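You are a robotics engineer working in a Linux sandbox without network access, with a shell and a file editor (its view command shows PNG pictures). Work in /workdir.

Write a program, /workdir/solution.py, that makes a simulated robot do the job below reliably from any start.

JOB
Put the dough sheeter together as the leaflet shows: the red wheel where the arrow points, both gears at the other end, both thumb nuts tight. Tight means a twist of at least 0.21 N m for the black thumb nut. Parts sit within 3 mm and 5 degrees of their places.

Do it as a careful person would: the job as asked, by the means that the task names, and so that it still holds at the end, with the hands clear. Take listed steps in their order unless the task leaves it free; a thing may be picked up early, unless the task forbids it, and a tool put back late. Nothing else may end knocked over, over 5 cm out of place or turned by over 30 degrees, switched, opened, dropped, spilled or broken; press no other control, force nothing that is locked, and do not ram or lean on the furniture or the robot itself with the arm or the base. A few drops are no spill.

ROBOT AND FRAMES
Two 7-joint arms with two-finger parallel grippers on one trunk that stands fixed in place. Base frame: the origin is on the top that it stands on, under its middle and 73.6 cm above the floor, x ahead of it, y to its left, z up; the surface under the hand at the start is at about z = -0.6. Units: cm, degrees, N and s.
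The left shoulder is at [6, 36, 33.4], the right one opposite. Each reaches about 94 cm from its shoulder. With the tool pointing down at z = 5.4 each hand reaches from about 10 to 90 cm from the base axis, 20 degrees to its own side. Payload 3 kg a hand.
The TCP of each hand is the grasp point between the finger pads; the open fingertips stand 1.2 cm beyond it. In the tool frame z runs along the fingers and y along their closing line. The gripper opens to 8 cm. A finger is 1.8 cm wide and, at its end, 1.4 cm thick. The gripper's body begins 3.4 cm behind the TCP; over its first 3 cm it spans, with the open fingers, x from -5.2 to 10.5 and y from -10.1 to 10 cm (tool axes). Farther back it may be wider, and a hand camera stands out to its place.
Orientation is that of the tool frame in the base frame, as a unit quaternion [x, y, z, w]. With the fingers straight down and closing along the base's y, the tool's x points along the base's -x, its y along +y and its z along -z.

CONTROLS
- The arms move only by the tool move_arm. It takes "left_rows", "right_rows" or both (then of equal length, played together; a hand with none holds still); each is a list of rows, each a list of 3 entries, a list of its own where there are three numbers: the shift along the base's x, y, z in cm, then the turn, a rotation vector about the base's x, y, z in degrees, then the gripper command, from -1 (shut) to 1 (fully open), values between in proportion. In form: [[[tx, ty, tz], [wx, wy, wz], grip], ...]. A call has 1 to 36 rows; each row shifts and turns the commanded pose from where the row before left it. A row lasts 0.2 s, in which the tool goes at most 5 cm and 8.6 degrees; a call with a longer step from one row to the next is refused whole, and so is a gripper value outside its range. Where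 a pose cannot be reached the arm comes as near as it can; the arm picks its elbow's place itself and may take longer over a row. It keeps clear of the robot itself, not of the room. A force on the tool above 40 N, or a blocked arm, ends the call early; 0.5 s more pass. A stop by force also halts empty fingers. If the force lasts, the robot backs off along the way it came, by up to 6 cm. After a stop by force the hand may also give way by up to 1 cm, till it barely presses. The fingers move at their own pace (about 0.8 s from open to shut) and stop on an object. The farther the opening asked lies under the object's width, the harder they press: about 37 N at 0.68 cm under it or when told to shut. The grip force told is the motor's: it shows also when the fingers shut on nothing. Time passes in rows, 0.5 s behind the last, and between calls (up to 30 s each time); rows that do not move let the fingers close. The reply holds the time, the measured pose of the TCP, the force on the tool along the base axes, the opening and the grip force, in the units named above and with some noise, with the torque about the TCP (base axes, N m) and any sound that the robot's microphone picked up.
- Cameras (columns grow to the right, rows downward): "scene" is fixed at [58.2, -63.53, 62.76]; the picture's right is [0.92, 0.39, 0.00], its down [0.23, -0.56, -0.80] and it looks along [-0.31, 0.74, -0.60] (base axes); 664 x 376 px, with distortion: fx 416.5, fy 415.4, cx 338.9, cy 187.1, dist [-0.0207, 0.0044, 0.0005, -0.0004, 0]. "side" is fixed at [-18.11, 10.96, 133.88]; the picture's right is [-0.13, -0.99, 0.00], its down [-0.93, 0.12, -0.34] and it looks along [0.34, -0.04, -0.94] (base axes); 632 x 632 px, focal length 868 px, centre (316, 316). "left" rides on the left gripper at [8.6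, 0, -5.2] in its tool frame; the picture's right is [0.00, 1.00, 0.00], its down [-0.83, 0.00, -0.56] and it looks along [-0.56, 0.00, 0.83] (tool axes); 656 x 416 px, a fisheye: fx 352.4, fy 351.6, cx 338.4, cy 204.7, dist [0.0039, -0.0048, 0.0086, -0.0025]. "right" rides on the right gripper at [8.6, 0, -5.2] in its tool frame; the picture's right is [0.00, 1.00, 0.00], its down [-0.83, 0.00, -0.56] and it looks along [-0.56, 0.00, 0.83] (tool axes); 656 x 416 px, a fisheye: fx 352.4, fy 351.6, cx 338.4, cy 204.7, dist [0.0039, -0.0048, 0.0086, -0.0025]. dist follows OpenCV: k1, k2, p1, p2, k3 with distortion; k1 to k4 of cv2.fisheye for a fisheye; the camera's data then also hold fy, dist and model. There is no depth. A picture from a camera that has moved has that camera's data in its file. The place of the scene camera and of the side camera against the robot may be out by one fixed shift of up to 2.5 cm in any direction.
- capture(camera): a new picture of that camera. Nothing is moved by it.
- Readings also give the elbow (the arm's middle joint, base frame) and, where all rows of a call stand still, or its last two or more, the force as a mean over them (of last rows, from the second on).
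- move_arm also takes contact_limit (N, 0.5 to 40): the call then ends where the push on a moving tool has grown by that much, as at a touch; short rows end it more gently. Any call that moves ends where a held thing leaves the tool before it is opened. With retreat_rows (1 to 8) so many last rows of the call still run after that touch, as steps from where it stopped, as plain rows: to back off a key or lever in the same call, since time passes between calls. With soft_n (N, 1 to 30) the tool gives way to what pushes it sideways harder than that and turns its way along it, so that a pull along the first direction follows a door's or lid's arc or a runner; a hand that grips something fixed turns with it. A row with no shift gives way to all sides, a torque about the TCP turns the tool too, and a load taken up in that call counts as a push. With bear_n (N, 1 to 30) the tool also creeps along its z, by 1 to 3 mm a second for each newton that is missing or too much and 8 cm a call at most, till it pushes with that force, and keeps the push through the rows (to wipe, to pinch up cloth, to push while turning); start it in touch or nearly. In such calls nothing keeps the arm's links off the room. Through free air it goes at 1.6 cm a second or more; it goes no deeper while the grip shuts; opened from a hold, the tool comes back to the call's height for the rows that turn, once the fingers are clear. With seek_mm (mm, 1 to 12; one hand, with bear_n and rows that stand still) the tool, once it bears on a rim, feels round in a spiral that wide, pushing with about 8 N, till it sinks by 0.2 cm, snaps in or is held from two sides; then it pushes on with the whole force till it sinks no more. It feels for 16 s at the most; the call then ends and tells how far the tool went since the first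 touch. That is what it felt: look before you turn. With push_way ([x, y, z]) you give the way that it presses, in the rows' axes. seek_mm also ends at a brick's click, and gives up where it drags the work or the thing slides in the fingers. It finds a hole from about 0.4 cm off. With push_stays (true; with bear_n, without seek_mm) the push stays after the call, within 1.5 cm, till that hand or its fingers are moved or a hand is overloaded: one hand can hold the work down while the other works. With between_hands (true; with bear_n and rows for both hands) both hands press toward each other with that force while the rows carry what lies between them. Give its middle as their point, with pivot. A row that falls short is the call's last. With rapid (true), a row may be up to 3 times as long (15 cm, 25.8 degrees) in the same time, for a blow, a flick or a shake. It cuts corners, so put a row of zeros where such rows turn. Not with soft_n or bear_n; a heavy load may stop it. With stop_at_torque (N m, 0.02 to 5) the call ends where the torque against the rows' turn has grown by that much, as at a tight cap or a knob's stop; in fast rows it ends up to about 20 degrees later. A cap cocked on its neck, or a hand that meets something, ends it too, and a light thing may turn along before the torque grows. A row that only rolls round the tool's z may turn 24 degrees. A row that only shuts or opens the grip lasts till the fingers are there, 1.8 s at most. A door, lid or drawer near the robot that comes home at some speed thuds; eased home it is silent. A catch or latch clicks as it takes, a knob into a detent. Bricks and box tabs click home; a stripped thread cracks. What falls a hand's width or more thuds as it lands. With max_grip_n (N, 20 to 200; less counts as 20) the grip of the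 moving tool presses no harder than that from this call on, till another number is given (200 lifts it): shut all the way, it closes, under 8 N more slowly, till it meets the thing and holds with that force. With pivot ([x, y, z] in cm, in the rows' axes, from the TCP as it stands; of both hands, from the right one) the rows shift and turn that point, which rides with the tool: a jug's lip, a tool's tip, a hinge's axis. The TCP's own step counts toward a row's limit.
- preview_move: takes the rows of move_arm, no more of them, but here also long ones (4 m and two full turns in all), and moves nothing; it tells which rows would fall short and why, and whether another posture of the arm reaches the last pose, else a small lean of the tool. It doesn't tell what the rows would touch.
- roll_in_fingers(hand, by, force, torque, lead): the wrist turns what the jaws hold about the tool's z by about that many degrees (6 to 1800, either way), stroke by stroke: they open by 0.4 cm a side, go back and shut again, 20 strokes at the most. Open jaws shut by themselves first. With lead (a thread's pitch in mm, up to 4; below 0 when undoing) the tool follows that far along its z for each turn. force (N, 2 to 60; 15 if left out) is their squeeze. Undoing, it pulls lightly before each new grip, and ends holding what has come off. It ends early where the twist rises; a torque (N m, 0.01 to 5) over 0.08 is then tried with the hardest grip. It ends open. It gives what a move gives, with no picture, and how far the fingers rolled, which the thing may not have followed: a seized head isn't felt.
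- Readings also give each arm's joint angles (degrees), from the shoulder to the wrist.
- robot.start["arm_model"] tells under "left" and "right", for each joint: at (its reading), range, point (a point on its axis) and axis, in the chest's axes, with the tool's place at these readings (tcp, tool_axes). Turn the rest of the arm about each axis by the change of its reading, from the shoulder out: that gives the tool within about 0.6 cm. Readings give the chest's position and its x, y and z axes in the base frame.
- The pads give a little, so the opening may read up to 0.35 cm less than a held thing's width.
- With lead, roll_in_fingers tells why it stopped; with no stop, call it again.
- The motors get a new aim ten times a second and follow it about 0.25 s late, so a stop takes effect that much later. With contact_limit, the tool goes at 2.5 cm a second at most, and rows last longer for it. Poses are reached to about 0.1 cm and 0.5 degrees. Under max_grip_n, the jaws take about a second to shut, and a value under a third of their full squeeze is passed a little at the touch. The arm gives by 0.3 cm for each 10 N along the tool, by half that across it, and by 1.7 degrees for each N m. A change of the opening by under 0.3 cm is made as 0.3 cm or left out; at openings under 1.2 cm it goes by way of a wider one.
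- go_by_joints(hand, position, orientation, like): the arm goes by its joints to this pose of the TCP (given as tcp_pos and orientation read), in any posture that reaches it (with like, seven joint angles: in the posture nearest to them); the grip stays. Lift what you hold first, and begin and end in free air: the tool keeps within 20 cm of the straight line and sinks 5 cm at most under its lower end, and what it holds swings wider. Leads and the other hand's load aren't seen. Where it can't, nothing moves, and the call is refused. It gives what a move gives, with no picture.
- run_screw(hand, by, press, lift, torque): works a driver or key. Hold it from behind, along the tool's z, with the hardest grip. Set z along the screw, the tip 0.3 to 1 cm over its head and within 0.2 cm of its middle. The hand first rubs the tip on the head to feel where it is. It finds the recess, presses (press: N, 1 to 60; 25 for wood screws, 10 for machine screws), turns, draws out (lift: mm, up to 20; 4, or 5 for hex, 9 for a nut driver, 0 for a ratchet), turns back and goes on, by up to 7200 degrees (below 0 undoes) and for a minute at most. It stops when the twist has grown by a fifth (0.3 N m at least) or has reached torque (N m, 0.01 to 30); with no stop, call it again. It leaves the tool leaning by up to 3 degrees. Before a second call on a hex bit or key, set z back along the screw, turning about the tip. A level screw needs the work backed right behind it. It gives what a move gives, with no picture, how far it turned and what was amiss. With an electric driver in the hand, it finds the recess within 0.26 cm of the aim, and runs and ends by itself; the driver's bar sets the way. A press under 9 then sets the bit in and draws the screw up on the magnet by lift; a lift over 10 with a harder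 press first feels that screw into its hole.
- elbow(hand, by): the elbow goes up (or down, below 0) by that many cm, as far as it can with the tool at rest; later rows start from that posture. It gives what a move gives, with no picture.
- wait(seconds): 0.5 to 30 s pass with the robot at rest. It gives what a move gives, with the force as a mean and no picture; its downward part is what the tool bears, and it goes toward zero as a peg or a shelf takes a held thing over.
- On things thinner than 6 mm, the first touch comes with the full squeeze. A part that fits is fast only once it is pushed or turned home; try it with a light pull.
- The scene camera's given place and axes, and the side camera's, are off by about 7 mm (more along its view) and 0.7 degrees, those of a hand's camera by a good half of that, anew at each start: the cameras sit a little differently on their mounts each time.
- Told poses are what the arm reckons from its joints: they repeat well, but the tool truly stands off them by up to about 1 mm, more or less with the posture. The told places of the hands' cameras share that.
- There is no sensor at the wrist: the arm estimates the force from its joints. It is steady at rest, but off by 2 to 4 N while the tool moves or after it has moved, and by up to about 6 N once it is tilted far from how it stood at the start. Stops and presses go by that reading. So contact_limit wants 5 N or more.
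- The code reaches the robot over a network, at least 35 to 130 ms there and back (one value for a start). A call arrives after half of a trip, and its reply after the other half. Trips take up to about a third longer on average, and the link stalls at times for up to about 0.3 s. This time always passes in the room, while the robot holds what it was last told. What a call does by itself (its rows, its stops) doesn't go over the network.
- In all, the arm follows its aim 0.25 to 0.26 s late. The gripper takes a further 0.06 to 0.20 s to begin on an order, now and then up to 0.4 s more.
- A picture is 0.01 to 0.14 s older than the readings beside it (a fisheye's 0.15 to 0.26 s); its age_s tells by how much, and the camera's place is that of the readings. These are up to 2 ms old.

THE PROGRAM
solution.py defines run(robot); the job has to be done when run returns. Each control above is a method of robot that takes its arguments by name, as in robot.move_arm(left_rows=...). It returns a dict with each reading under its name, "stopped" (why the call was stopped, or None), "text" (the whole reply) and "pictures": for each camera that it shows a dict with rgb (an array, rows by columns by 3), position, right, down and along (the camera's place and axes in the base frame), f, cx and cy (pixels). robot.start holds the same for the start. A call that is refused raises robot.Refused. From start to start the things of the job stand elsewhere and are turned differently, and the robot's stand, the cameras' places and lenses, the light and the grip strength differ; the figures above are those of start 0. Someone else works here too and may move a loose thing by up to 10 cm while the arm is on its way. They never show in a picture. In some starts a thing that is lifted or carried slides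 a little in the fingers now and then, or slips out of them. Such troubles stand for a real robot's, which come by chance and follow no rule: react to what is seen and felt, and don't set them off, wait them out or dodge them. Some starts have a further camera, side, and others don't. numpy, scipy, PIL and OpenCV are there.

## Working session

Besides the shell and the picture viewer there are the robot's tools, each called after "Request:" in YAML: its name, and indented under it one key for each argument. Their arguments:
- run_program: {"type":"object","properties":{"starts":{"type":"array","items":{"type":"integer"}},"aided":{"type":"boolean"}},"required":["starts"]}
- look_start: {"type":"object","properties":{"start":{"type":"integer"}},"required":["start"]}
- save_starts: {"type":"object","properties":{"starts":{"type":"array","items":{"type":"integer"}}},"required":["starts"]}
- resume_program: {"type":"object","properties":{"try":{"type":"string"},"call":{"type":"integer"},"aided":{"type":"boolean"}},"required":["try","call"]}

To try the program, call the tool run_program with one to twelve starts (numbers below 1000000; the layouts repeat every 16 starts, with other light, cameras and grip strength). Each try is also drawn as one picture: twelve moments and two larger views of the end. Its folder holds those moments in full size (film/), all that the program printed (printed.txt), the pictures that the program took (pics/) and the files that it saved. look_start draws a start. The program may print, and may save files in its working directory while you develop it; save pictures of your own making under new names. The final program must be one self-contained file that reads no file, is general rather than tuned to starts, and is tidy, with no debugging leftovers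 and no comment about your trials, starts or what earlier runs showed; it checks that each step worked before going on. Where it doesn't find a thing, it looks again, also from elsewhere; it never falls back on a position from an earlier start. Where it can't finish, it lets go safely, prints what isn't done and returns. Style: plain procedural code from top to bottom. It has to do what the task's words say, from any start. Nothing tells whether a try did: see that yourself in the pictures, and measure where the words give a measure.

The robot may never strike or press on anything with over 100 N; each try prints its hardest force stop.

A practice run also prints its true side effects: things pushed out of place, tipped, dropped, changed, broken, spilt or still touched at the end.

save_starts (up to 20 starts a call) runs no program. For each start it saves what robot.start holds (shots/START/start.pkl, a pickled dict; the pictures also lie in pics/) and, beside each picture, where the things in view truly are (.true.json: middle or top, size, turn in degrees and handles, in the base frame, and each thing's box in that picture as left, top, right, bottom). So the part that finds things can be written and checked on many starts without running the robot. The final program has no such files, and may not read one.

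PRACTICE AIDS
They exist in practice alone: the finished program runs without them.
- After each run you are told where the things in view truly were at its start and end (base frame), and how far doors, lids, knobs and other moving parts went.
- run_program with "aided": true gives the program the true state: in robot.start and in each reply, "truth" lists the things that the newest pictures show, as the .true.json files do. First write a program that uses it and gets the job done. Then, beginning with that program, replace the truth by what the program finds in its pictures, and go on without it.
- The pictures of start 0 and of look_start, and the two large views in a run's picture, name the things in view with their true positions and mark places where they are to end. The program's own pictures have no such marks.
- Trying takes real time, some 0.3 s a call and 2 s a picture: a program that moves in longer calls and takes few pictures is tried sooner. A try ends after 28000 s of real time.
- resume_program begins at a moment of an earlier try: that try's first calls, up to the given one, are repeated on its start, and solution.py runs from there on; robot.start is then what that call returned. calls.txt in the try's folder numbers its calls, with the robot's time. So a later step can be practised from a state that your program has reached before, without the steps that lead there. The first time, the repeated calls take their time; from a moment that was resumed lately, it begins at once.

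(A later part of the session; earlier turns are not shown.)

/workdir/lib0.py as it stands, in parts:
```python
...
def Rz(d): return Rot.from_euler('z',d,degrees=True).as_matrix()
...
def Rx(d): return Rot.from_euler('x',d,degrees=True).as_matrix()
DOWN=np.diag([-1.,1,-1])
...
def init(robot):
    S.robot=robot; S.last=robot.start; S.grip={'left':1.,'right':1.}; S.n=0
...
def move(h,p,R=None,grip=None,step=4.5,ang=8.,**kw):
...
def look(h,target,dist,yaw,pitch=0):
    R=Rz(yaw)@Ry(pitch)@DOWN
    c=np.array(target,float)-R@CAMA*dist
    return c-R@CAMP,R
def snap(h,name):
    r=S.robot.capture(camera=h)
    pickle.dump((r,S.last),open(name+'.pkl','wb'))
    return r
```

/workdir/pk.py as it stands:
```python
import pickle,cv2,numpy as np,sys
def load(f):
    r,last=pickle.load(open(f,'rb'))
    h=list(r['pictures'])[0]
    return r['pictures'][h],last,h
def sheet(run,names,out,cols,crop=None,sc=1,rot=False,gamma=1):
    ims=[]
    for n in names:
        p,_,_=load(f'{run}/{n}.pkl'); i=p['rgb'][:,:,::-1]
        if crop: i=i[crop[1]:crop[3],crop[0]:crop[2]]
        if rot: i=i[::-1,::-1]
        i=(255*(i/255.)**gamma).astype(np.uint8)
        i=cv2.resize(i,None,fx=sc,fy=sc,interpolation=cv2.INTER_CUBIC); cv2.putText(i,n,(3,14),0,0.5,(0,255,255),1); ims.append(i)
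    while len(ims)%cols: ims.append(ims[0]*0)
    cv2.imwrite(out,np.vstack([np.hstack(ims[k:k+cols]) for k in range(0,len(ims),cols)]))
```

View /workdir/v/a.png

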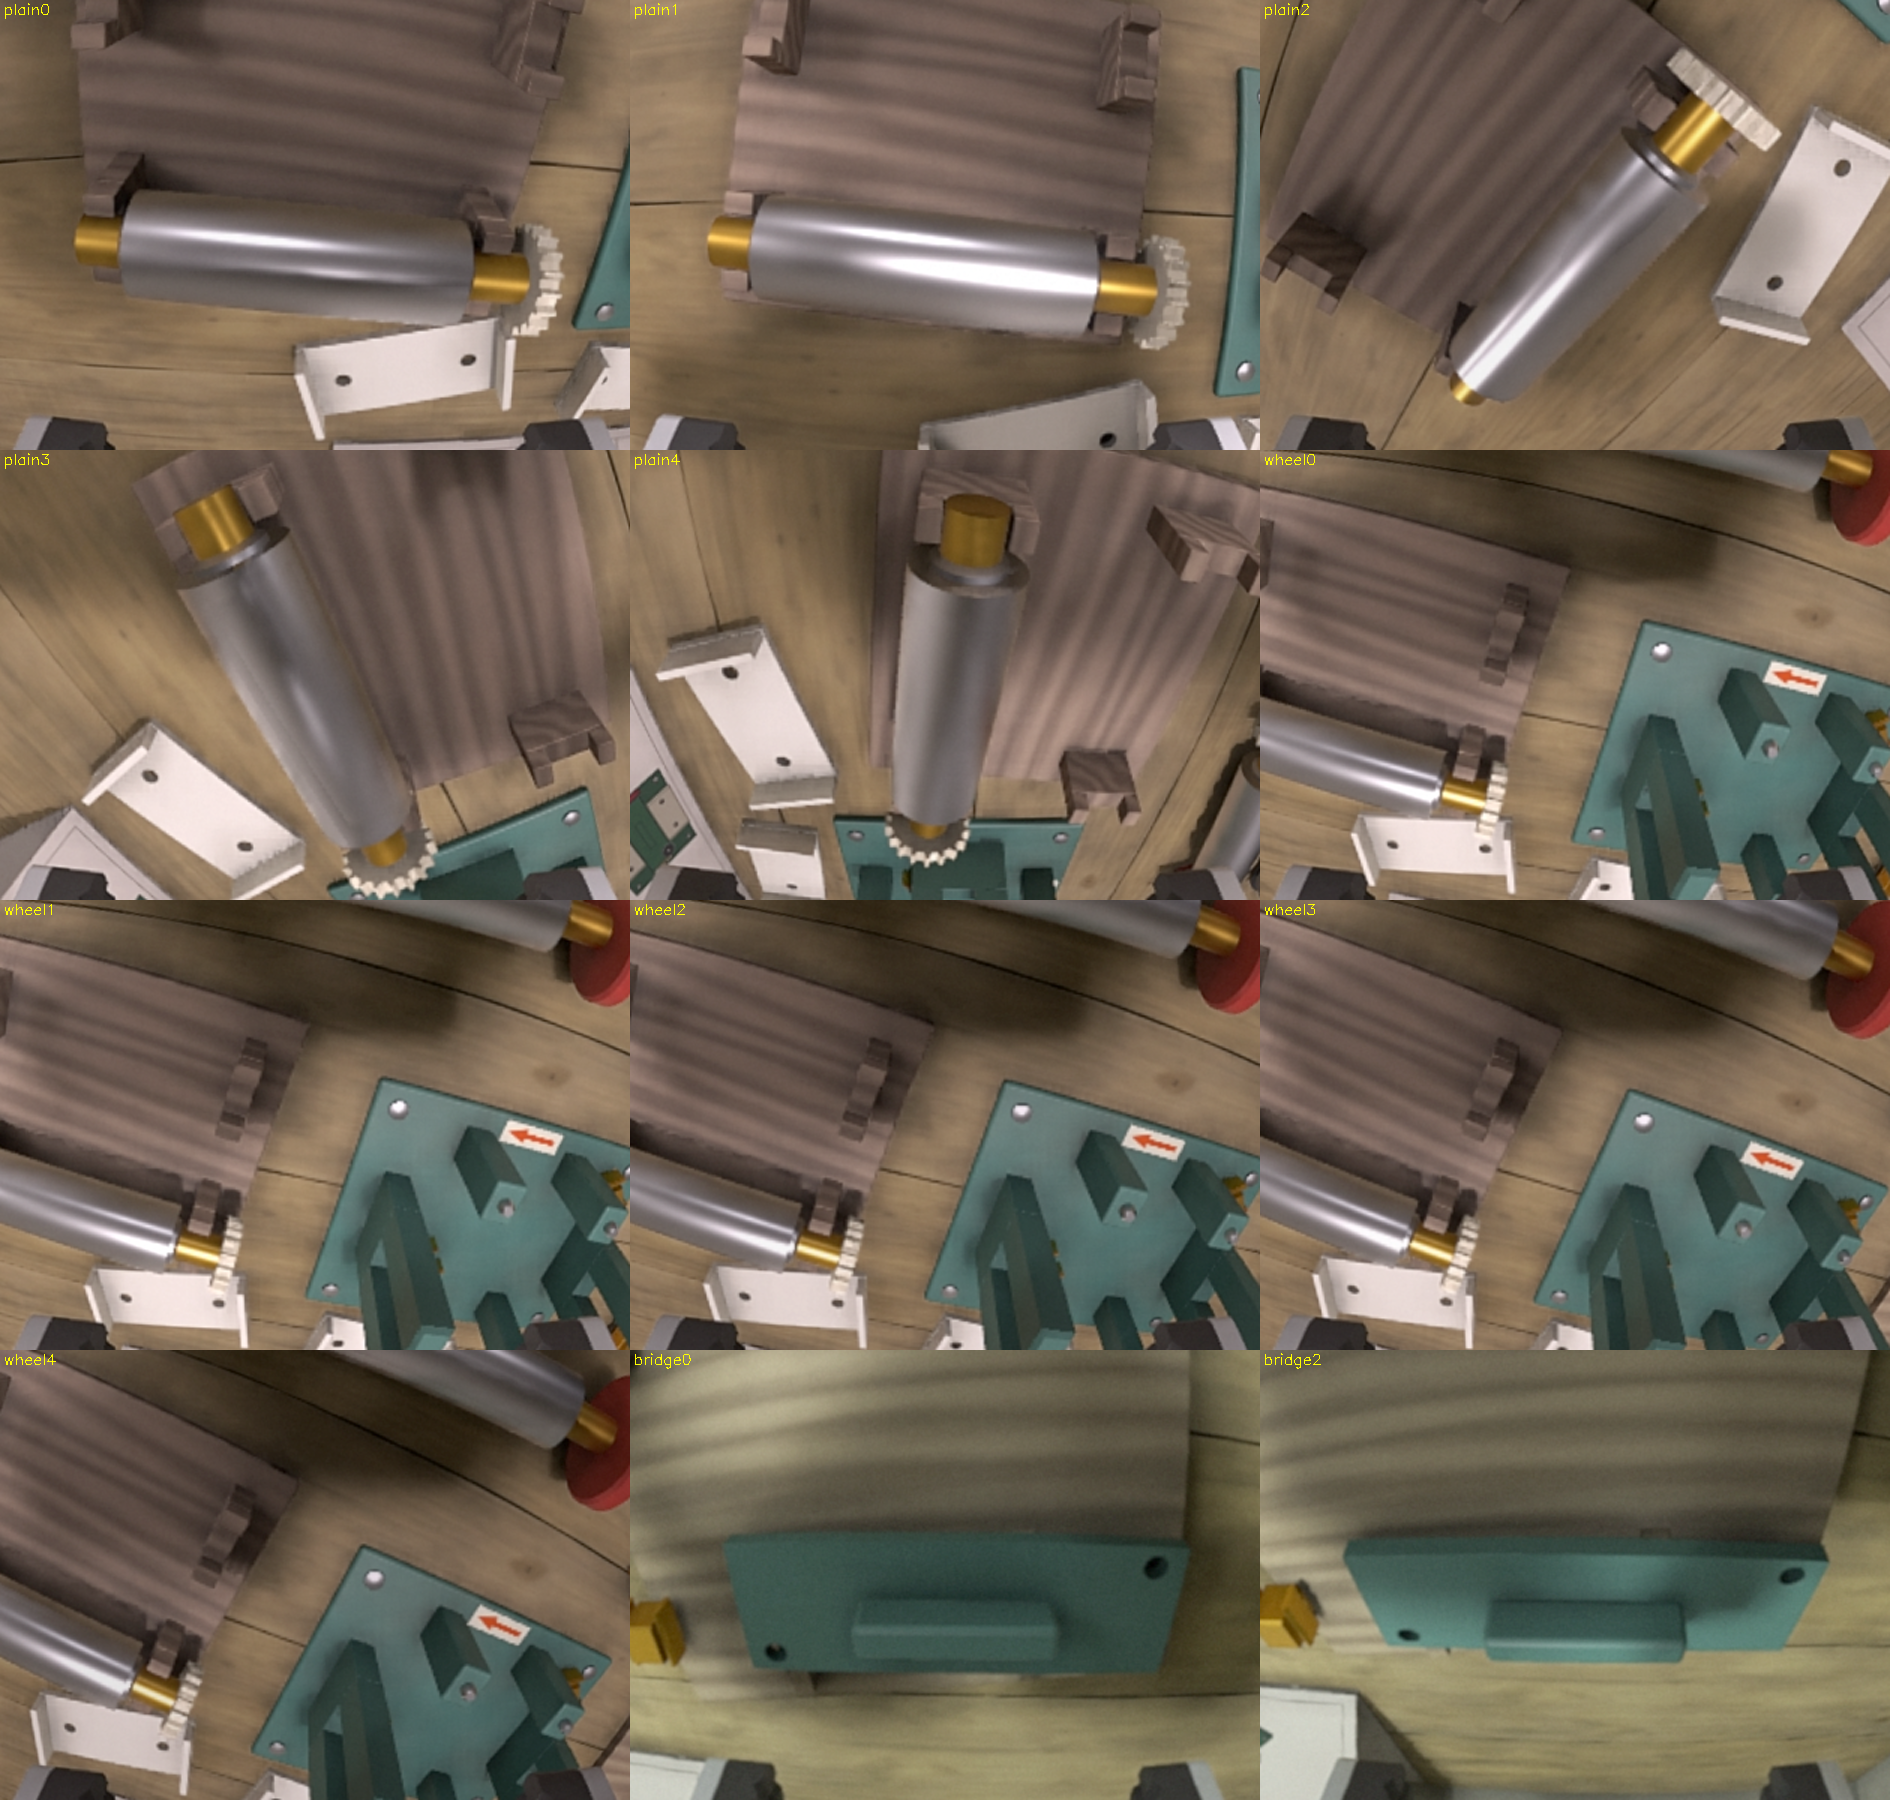

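View /workdir/v/b.png

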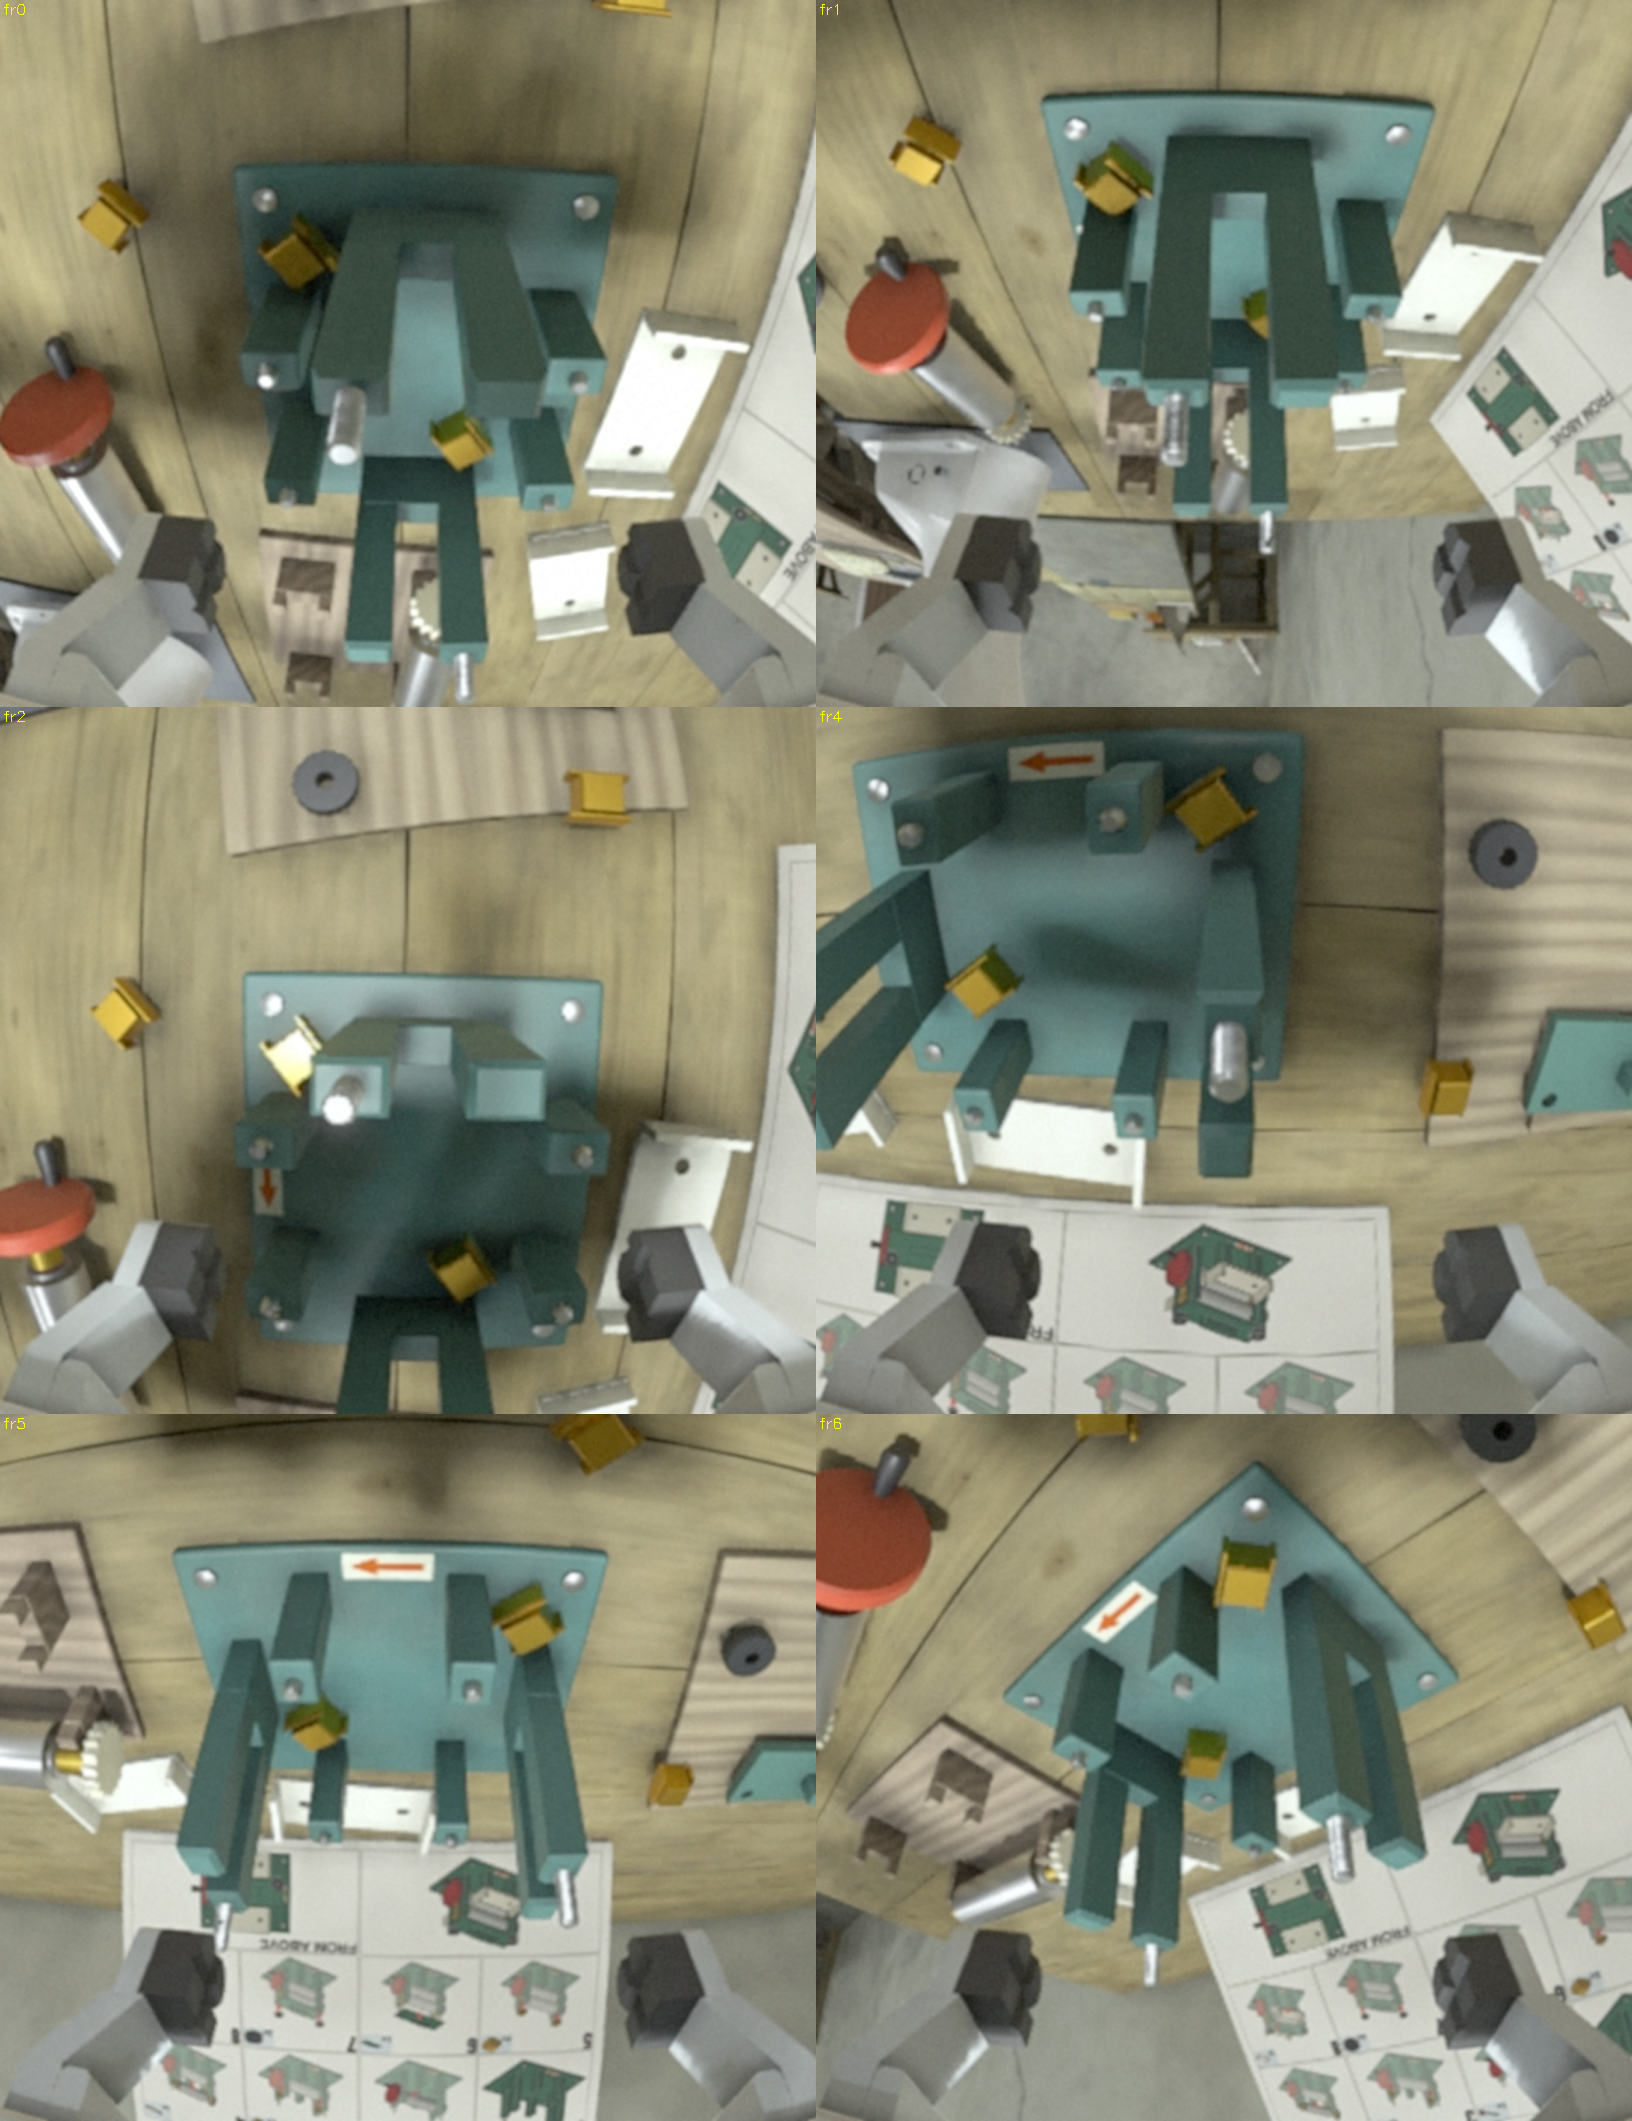

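```bash
cd /workdir; grep -A1 -E "^(plain4|wheel)" runs/003_start0/printed.txt | head -30; grep -B1 -A12 "plain4" runs/003_start0/printed.txt | sed -n 3,6p; python -c "
from pk import *
p,l,h=load('runs/003_start0/wheel1.pkl'); print(l['text']); print(l.keys())
p,l,h=load('runs/003_start0/nut2.pkl'); print(l['text'][-600:])
import pickle
print(pickle.load(open('runs/003_start0/nut2.pkl','rb'))[0]['truth'])
"
```

```text
plain4
move right [ 33.8  -30.07  16.54] err [-0.01  0.02 -0.01] 0.19 [140.7, 47.3, -119.8, 172.0, 64.9, 57.0, -126.6] 0.68 []
--
wheel0
move right [14.3 -9.2 16.5] err [ 8.44 -4.8   4.91] 21.57 [164.0, 98.9, -109.9, 166.5, 73.2, 105.8, -15.3] 0.76 []
wheel1
move right [ 12.67 -10.47  16.45] err [ 9.94 -3.46  4.87] 47.09 [164.0, 98.4, -109.8, 166.2, 73.0, 105.9, -16.2] 0.4 []
wheel2
move right [ 13.4  -12.98  15.99] err [ 9.21 -0.88  5.25] 75.0 [163.8, 98.7, -109.7, 166.3, 73.6, 106.4, -17.8] 0.42 []
wheel3
move right [ 15.83 -12.09  15.99] err [ 6.67 -1.67  5.14] 110.93 [163.6, 98.7, -109.4, 165.9, 73.5, 106.8, -21.9] 0.44 []
wheel4
move right [16.01 -9.66 14.34] err [ 6.45 -4.01  6.63] 146.45 [163.7, 98.7, -109.0, 165.8, 73.6, 106.7, -26.0] 0.47 []
move right [ 33.8  -30.07  16.54] err [-0.01  0.02 -0.01] 0.19 [140.7, 47.3, -119.8, 172.0, 64.9, 57.0, -126.6] 0.68 []
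move right [ 33.79 -30.05  24.  ] err [-0.08  0.03 -0.01] 0.23 [141.0, 61.9, -130.8, 168.5, 54.6, 74.6, -122.5] 0.58 []
move right [ 22 -12  22] err [ 2.14 -2.99  0.3 ] 15.17 [163.7, 98.5, -111.5, 167.7, 72.4, 102.1, -19.2] 1.56 []
wheel0
clock: 52.1
left_tcp_pos: [34.99, 45.03, 34.96]
left_orientation: [0.0, 1.0, 0.0, 0.0]
left_wrist_force: [-0.3, 0.2, 0.2]
left_moment: [-0.05, -0.09, 0.0]
left_gripper_width: 7.99
left_grasp_force: 0.0
left_joint angles: [-9.0, -47.1, -7.2, 156.7, -5.6, 70.2, -12.0]
left_elbow: [-11.49, 34.29, 60.9]
right_tcp_pos: [22.61, -13.93, 21.32]
right_orientation: [-0.118, 0.993, 0.007, -0.025]
right_wrist_force: [-0.1, -0.3, 0.6]
right_moment: [0.01, -0.06, 0.08]
right_gripper_width: 7.99
right_grasp_force: 0.0
right_joint angles: [164.0, 98.4, -109.8, 166.2, 73.0, 105.9, -16.2]
right_elbow: [-22.3, -19.8, 31.59]
right hand out of reach, approached as far as the arm can: row 1 (row 1: joint 1, 2 at its end (1 is at the shoulder); short by 1.5 cm and 6.0 degrees)
right joints allow a turn about the tool's z of: [130.0, -190.0]
chest position: [-0.02, -0.0, 33.4]
chest axes: [[1.0, 0.0, 0.0], [0.0, 1.0, 0.0], [0.0, 0.0, 1.0]]
dict_keys(['stopped', 'text', 'clock', 'left_tcp_pos', 'left_orientation', 'left_wrist_force', 'left_moment', 'left_gripper_width', 'left_grasp_force', 'left_joint angles', 'left_elbow', 'right_tcp_pos', 'right_orientation', 'right_wrist_force', 'right_moment', 'right_gripper_width', 'right_grasp_force', 'right_joint angles', 'right_elbow', 'right hand out of reach, approached as far as the arm can', "right joints allow a turn about the tool's z of", 'chest position', 'chest axes', 'truth', 'pictures'])
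ached as far as the arm can: row 5 (row 5: joint 4 at its end (1 is at the shoulder); short by 0.4 cm and 2.0 degrees)
right_tcp_pos: [30.03, -35.01, 30.02]
right_orientation: [-0.707, 0.707, 0.0, -0.001]
right_wrist_force: [-1.2, 0.2, 0.3]
right_moment: [-0.03, -0.17, 0.02]
right_gripper_width: 7.99
right_grasp_force: 0.0
right_joint angles: [136.3, 77.7, -139.2, 167.5, 39.6, 87.2, -125.6]
right_elbow: [-11.59, -11.71, 46.18]
left joints allow a turn about the tool's z of: [80.0, -240.0]
chest position: [-0.01, 0.01, 33.4]
chest axes: [[1.0, -0.0001, 0.0], [0.0001, 1.0, 0.0], [0.0, 0.0, 1.0]]
[{'name': 'wheel roller', 'centre': [13.4, -9.2, 2.4], 'size': [21.8, 7.3, 7.3], 'yaw': 93.0, 'tilt': 5, 'foot_top_z': [-2.2, 7.0]}, {'name': 'plain roller', 'centre': [33.8, -24.1, 4.4], 'size': [17.6, 4.1, 4.1], 'yaw': -96.0, 'tilt': 4, 'foot_top_z': [2.2, 6.5]}, {'name': 'brass block', 'centre': [41.0, 18.8, 1.6], 'size': [2.3, 2.8, 2.2], 'yaw': 91.0, 'tilt': 0, 'foot_top_z': [0.5, 2.7]}, {'name': 'brass block', 'centre': [27.7, 6.9, 1.3], 'size': [2.3, 2.8, 2.2], 'yaw': -144.0, 'tilt': 0, 'foot_top_z': [0.2, 2.4]}, {'name': 'brass block', 'centre': [18.6, 8.8, 0.5], 'size': [2.3, 2.8, 2.2], 'yaw': 43.0, 'tilt': 0, 'foot_top_z': [-0.6, 1.6]}, {'name': 'brass block', 'centre': [35.3, -3.7, 1.3], 'size': [2.3, 2.8, 2.2], 'yaw': 33.0, 'tilt': 0, 'foot_top_z': [0.2, 2.4]}, {'name': 'green bridge', 'centre': [39.4, 32.2, 2.7], 'size': [17.0, 5.9, 2.8], 'yaw': 90.0, 'tilt': 0, 'foot_top_z': [1.3, 4.2]}, {'name': 'white feed plate', 'centre': [46.4, -2.6, 0.6], 'size': [11.3, 5.7, 2.4], 'yaw': 83.0, 'tilt': 0, 'foot_top_z': [-0.6, 1.8]}, {'name': 'white feed plate', 'centre': [44.2, -19.1, 0.6], 'size': [11.3, 5.7, 2.4], 'yaw': -78.0, 'tilt': 0, 'foot_top_z': [-0.6, 1.8]}, {'name': 'black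 thumb nut', 'centre': [3.6, 21.1, 0.2], 'size': [3.0, 3.0, 1.5], 'yaw': 140.0, 'tilt': 0, 'foot_top_z': [-0.6, 0.9]}, {'name': 'black thumb nut', 'centre': [28.9, 19.2, 1.2], 'size': [3.0, 3.0, 1.5], 'yaw': -11.0, 'tilt': 0, 'foot_top_z': [0.5, 2.0]}, {'name': 'sheeter parts board', 'centre': [33.7, 29.1, 0.4], 'size': [23.0, 22.7, 1.9], 'yaw': -82.0, 'tilt': 0, 'foot_top_z': [-0.6, 1.3]}, {'name': 'roller rest', 'centre': [29.2, -24.3, 2.0], 'size': [19.2, 16.2, 5.2], 'yaw': -96.0, 'tilt': 0, 'foot_top_z': [-0.6, 4.6]}, {'name': 'leaflet', 'centre': [60.9, -2.7, 12.3], 'size': [40.9, 18.8, 25.9], 'yaw': -91.0, 'tilt': 0, 'foot_top_z': [-0.6, 25.3]}]
```

View /workdir/runs/003_start0/film.png

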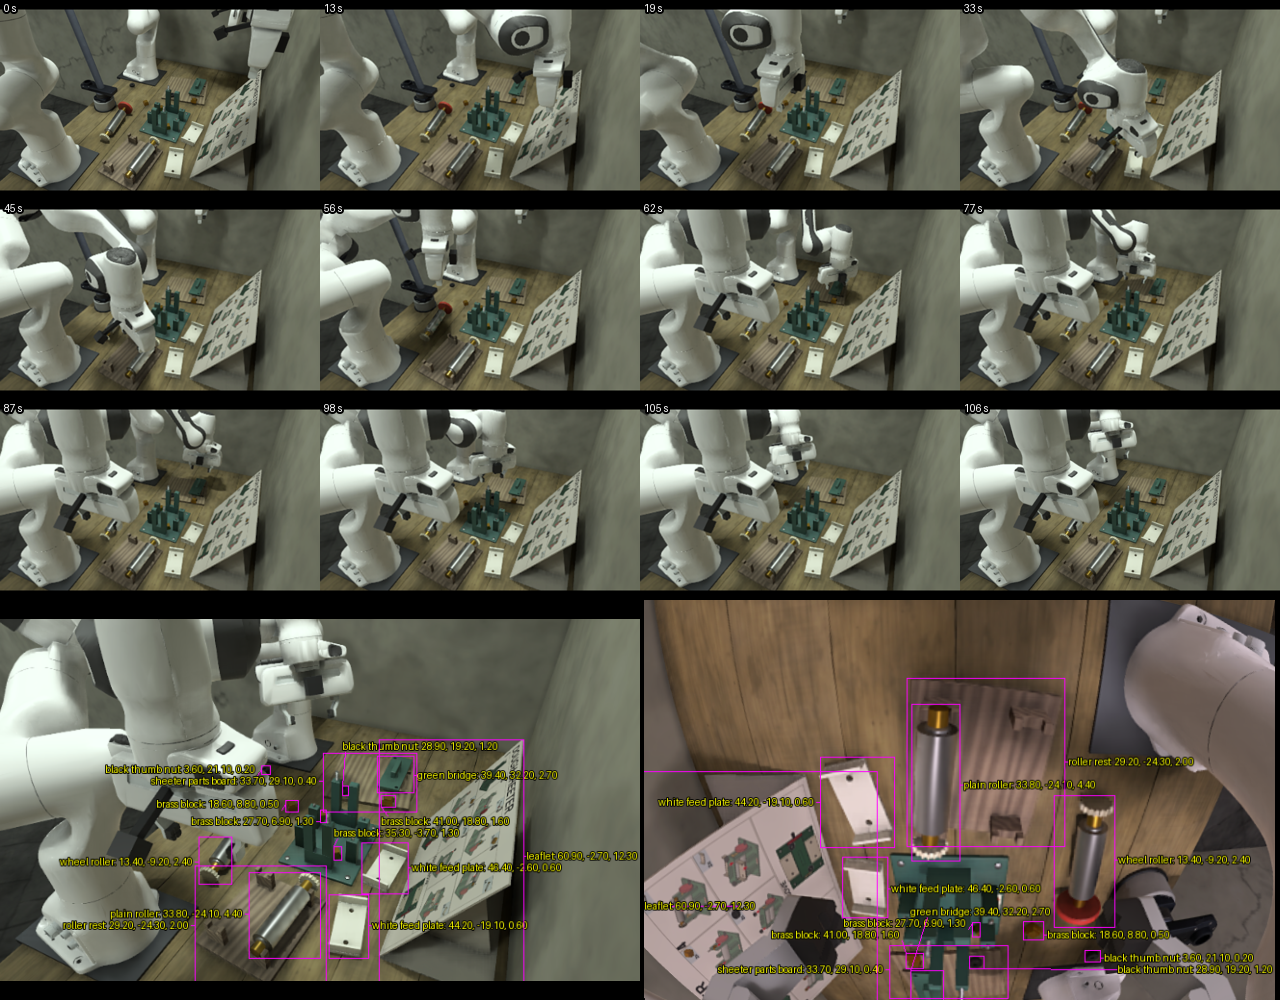

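```bash
cd /workdir; cat lib0.py > solution.py; cat >> solution.py <<'E'
def run(robot):
    init(robot)
    move('left',[35,40,38],DOWN)
    move('right',[38,-10,34],DOWN)
    r=robot.preview_move(right_rows=[[[0,0,-20],[0,0,0],1],[[-25,-15,0],[0,0,0],1],[[0,0,0],[0,0,170],1]])
    print(r)
    p,R=look('left',[38,-10,41],27,-90,-56)
    move('left',p,R)
    for i,y in enumerate([90,60,30,0,-30,-60,-90]):
        move('right',[38,-10,34],Rz(y)@DOWN)
        snap('left','hand%d'%i)
    move('right',[38,-10,34],Rz(0)@DOWN,grip=-1)
    move('right',[38,-10,34],Rz(0)@DOWN,grip=-1)
    move('right',[38,-10,34],Rz(0)@DOWN,grip=-1)
    snap('left','hand7'); snap('right','hand8')
    move('right',[38,-10,34],Rz(90)@DOWN,grip=-1)
    snap('left','hand9')
    move('right',[38,-10,38],Rz(0)@Rx(80)@DOWN,grip=0)
    snap('left','hand10'); snap('right','hand11')
    move('right',[38,-15,38],DOWN,grip=1)
    move('right',[40,-40,38],DOWN,grip=1)
    move('left',[35,20,34],Rz(-90)@DOWN)
    for i,(t,d,yaw,pit) in enumerate([([0,0,10],38,-150,-10),([0,0,35],36,-150,-50),([6,-36,8],50,-120,-10),([13,-9,3],28,-120,5),([13,-9,3],26,-90,0),([13,-9,3],24,-160,5),([13,-9,3],24,-200,15),([13,-9,3],26,-50,15)]):
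        p,R=look('left',t,d,yaw,pit)
        move('left',p,R); snap('left','pole%d'%i)
    move('left',[35,20,34],Rz(-90)@DOWN)
    t=time.time()
    r=robot.go_by_joints(hand='left',position=[35,30,30],orientation=[0,1,0,0],like=[40,-40,-30,150,-20,70,0])
    print(time.time()-t,r['text'])
    try:
        r=robot.go_by_joints(hand='left',position=[5,0,10],orientation=[0,1,0,0])
        print(r['text'])
    except robot.Refused as e: print('refused',e)
E
```

```text
(no output)
```

Request:
run_program:
  starts: [0]

```text
start 0: the program ran to its end; ended at 60 s after 50 calls; force stops 0; side effects: none; picture: runs/004_start0/film.png
truly, at the start (base frame, cm): wheel roller middle [13.4, -9.2, 2.4], turned 93.0 degrees; plain roller middle [33.8, -24.1, 4.4], turned -96.0 degrees; brass block middle [41.0, 18.8, 1.6], turned 91.0 degrees; brass block middle [27.7, 6.9, 1.3], turned -144.0 degrees; brass block middle [18.6, 8.8, 0.5], turned 43.0 degrees; brass block middle [35.3, -3.7, 1.3], turned 33.0 degrees; green bridge middle [39.4, 32.2, 2.7], turned 90.0 degrees; white feed plate middle [46.4, -2.6, 0.6], turned 83.0 degrees; white feed plate middle [44.2, -19.1, 0.6], turned -78.0 degrees; black thumb nut middle [3.6, 21.1, 0.2], turned 140.0 degrees; black thumb nut middle [28.9, 19.2, 1.2], turned -11.0 degrees; leaflet middle [60.9, -2.7, 12.3], turned -91.0 degrees; sheeter parts board middle [33.7, 29.1, 0.4], turned -82.0 degrees
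truly, at the end (base frame, cm): wheel roller middle [13.4, -9.2, 2.4], turned 93.0 degrees; plain roller middle [33.8, -24.1, 4.4], turned -96.0 degrees; brass block middle [41.0, 18.8, 1.6], turned 91.0 degrees; brass block middle [27.7, 6.9, 1.3], turned -144.0 degrees; brass block middle [18.6, 8.8, 0.5], turned 43.0 degrees; brass block middle [35.3, -3.7, 1.3], turned 33.0 degrees; green bridge middle [39.4, 32.2, 2.7], turned 90.0 degrees; white feed plate middle [46.4, -2.6, 0.6], turned 83.0 degrees; white feed plate middle [44.2, -19.1, 0.6], turned -78.0 degrees; black thumb nut middle [3.6, 21.1, 0.2], turned 140.0 degrees; black thumb nut middle [28.9, 19.2, 1.2], turned -11.0 degrees; sheeter parts board middle [33.7, 29.1, 0.4], turned -82.0 degrees; roller rest middle [29.2, -24.3, 2.0], turned -96.0 degrees
 []
move right [ 38 -10  34] err [ 0.   -0.04 -0.01] 0.23 [39.0, -23.8, 0.0, 142.1, 0.0, 62.0, -51.0] 1.43 []
move right [ 38 -10  38] err [-0.03 -0.07  0.03] 0.47 [41.1, -34.1, -23.2, 160.0, 85.1, 58.8, -37.0] 1.66 []
move right [ 38 -15  38] err [0.03 0.03 0.11] 0.58 [15.6, -32.7, 15.3, 142.1, 8.6, 69.5, 26.0] 1.31 []
move right [ 40 -40  38] err [-0.04 -0.04 -0.09] 0.81 [4.2, -39.4, -9.3, 147.4, -5.8, 72.3, -1.7] 1.03 []
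move left [35 20 34] err [ 0.01  0.07 -0.04] 0.44 [34.2, -40.6, -5.0, 154.6, -3.3, 65.6, -58.4] 0.96 []
move left [14.84  8.57 33.6 ] err [-0.1  -0.04  0.04] 0.56 [66.5, -50.7, 0.1, 161.3, 10.3, 69.0, -87.2] 1.03 []
STOP stopped in row 3 (left hand): the arm was blocked (forearm on something outside); the commanded pose is now the measured one
move left [22.78 13.15 41.87] err [-6.82 -4.12 -7.16] 34.55 [61.0, -51.0, -0.6, 160.2, 15.7, 71.4, -94.5] 0.87 []
move left [ 18.75 -13.91  40.2 ] err [-0.   -0.02  0.03] 0.18 [55.5, -12.4, 16.7, 123.2, 12.1, 62.6, -53.0] 0.88 []
move left [15.78 -4.19 21.51] err [-0.03  0.04  0.  ] 0.17 [54.5, -11.6, 23.2, 149.1, 1.6, 45.3, -44.1] 0.75 []
move left [13.   -2.97 19.3 ] err [ 0.06 -0.02  0.02] 0.49 [54.0, -13.6, 27.3, 155.8, 10.1, 36.5, -17.2] 0.64 []
move left [16.39 -7.77 18.01] err [-0.04 -0.   -0.04] 0.54 [54.5, -1.5, 23.3, 145.6, -7.2, 37.1, -76.6] 1.15 []
move left [13.89 -9.32 18.41] err [-0.02  0.02 -0.06] 0.41 [56.0, -2.7, 25.7, 148.5, -24.9, 28.7, -97.0] 0.87 []
move left [11.97 -7.77 20.3 ] err [ 0.06 -0.01  0.05] 0.43 [53.1, -0.1, 26.6, 137.3, 9.1, 56.3, 24.1] 2.32 []
move left [35 20 34] err [-0.02  0.07 -0.03] 0.41 [42.6, -41.3, -12.6, 154.3, -8.7, 66.5, -53.8] 1.18 []
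1.4040260314941406 clock: 59.6
left_tcp_pos: [34.97, 30.0, 30.05]
left_orientation: [0.0, 1.0, 0.0, 0.0]
left_wrist_force: [0.9, -0.7, 0.8]
left_moment: [-0.04, 0.04, -0.09]
left_gripper_width: 7.99
left_grasp_force: 0.0
left_joint angles: [23.7, -46.9, -11.9, 163.6, -9.7, 63.1, 20.0]
left_elbow: [-9.41, 44.61, 60.9]
right_tcp_pos: [40.02, -39.98, 37.93]
right_orientation: [-0.004, 1.0, 0.002, -0.004]
right_wrist_force: [0.3, 0.4, 0.5]
right_moment: [0.18, -0.03, 0.07]
right_gripper_width: 7.99
right_grasp_force: 0.1
right_joint angles: [4.1, -39.4, -9.1, 147.4, -5.9, 72.2, -1.5]
right_elbow: [-7.6, -38.29, 63.0]
chest position: [-0.02, -0.0, 33.4]
chest axes: [[1.0, 0.0, 0.0], [0.0, 1.0, 0.0], [0.0, 0.0, 1.0]]
hardest press of base, trunk or arm so far: 51 N
stops so far: 2
refused it found no way there; nothing moved
```

```bash
cd /workdir; head -12 runs/004_start0/printed.txt | cut -c1-900; grep -B1 -A1 STOP runs/004_start0/printed.txt; python -c "
from pk import *
R='runs/004_start0'
sheet(R,['hand%d'%i for i in [0,1,3,5,6,7,9,10,8]],'v/a.png',3,(128,20,548,380),1.5,True,gamma=0.8)
sheet(R,['pole%d'%i for i in range(8)],'v/b.png',3,None,1,gamma=0.7)
"
```

```text
move left [35 40 38] err [ 0.03 -0.08 -0.08] 0.34 [-4.6, -50.0, -2.5, 154.2, -1.9, 75.4, -5.8] 0.7 []
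move right [ 38 -10  34] err [-0.05  0.    0.02] 0.16 [25.6, -24.7, 12.6, 142.3, 5.9, 61.9, 34.4] 0.91 []
{'stopped': None, 'text': 'right hand would fall short: row 2, 3 (row 2: joint 4 at its end (1 is at the shoulder); short by 14.0 cm and 0.0 degrees; no clear posture reaches the last pose from here)', 'right hand would fall short': 'row 2, 3 (row 2: joint 4 at its end (1 is at the shoulder); short by 14.0 cm and 0.0 degrees; no clear posture reaches the last pose from here)', 'pictures': {}}
STOP stopped in row 13 (left hand): the arm was blocked; the commanded pose is now the measured one
move left [38.    7.88 45.11] err [-0.44  5.11 -1.11] 16.2 [47.4, -49.4, -20.2, 156.2, 31.8, 43.7, -62.3] 1.36 []
move right [ 38 -10  34] err [-0.01  0.01 -0.03] 0.34 [39.8, -23.9, -0.6, 142.2, -0.3, 61.8, -51.0] 1.83 []
move right [ 38 -10  34] err [ 0.03 -0.02  0.08] 0.47 [34.5, -24.2, 4.3, 142.3, 1.9, 61.6, -22.1] 0.65 []
move right [ 38 -10  34] err [ 0.01  0.01 -0.08] 0.33 [29.4, -24.1, 9.0, 142.1, 4.1, 62.0, 5.9] 0.74 []
move right [ 38 -10  34] err [-0.01  0.04  0.05] 0.36 [24.2, -24.8, 13.9, 142.2, 6.4, 61.9, 33.7] 0.67 []
move right [ 38 -10  34] err [-0.04 -0.07  0.02] 0.29 [19.0, -25.6, 18.6, 142.4, 9.0, 62.1, 61.7] 0.69 []
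move right [ 38 -10  34] err [ 0.01  0.08 -0.05] 0.27 [15.3, -25.6, 22.0, 141.9, 10.7, 62.7, 90.2] 0.71 []
move right [ 38 -10  34] err [ 0.02 -0.02  0.01] 0.3 [9.8, -26.9, 26.9, 141.8, 13.5, 63.3, 117.7] 0.69 []
{'stopped': None, 'text': 'right hand would fall short: row 2, 3 (row 2: joint 4 at its end (1 is at the shoulder); short by 14.0 cm and 0.0 degrees; no clear posture reaches the last pose from here)', 'right hand would fall short': 'row 2, 3 (row 2: joint 4 at its end (1 is at the shoulder); short by 14.0 cm and 0.0 degrees; no clear posture reaches the last pose from here)', 'pictures': {}}
STOP stopped in row 13 (left hand): the arm was blocked; the commanded pose is now the measured one
move left [38.    7.88 45.11] err [-0.44  5.11 -1.11] 16.2 [47.4, -49.4, -20.2, 156.2, 31.8, 43.7, -62.3] 1.36 []
--
move left [14.84  8.57 33.6 ] err [-0.1  -0.04  0.04] 0.56 [66.5, -50.7, 0.1, 161.3, 10.3, 69.0, -87.2] 1.03 []
STOP stopped in row 3 (left hand): the arm was blocked (forearm on something outside); the commanded pose is now the measured one
move left [22.78 13.15 41.87] err [-6.82 -4.12 -7.16] 34.55 [61.0, -51.0, -0.6, 160.2, 15.7, 71.4, -94.5] 0.87 []
```

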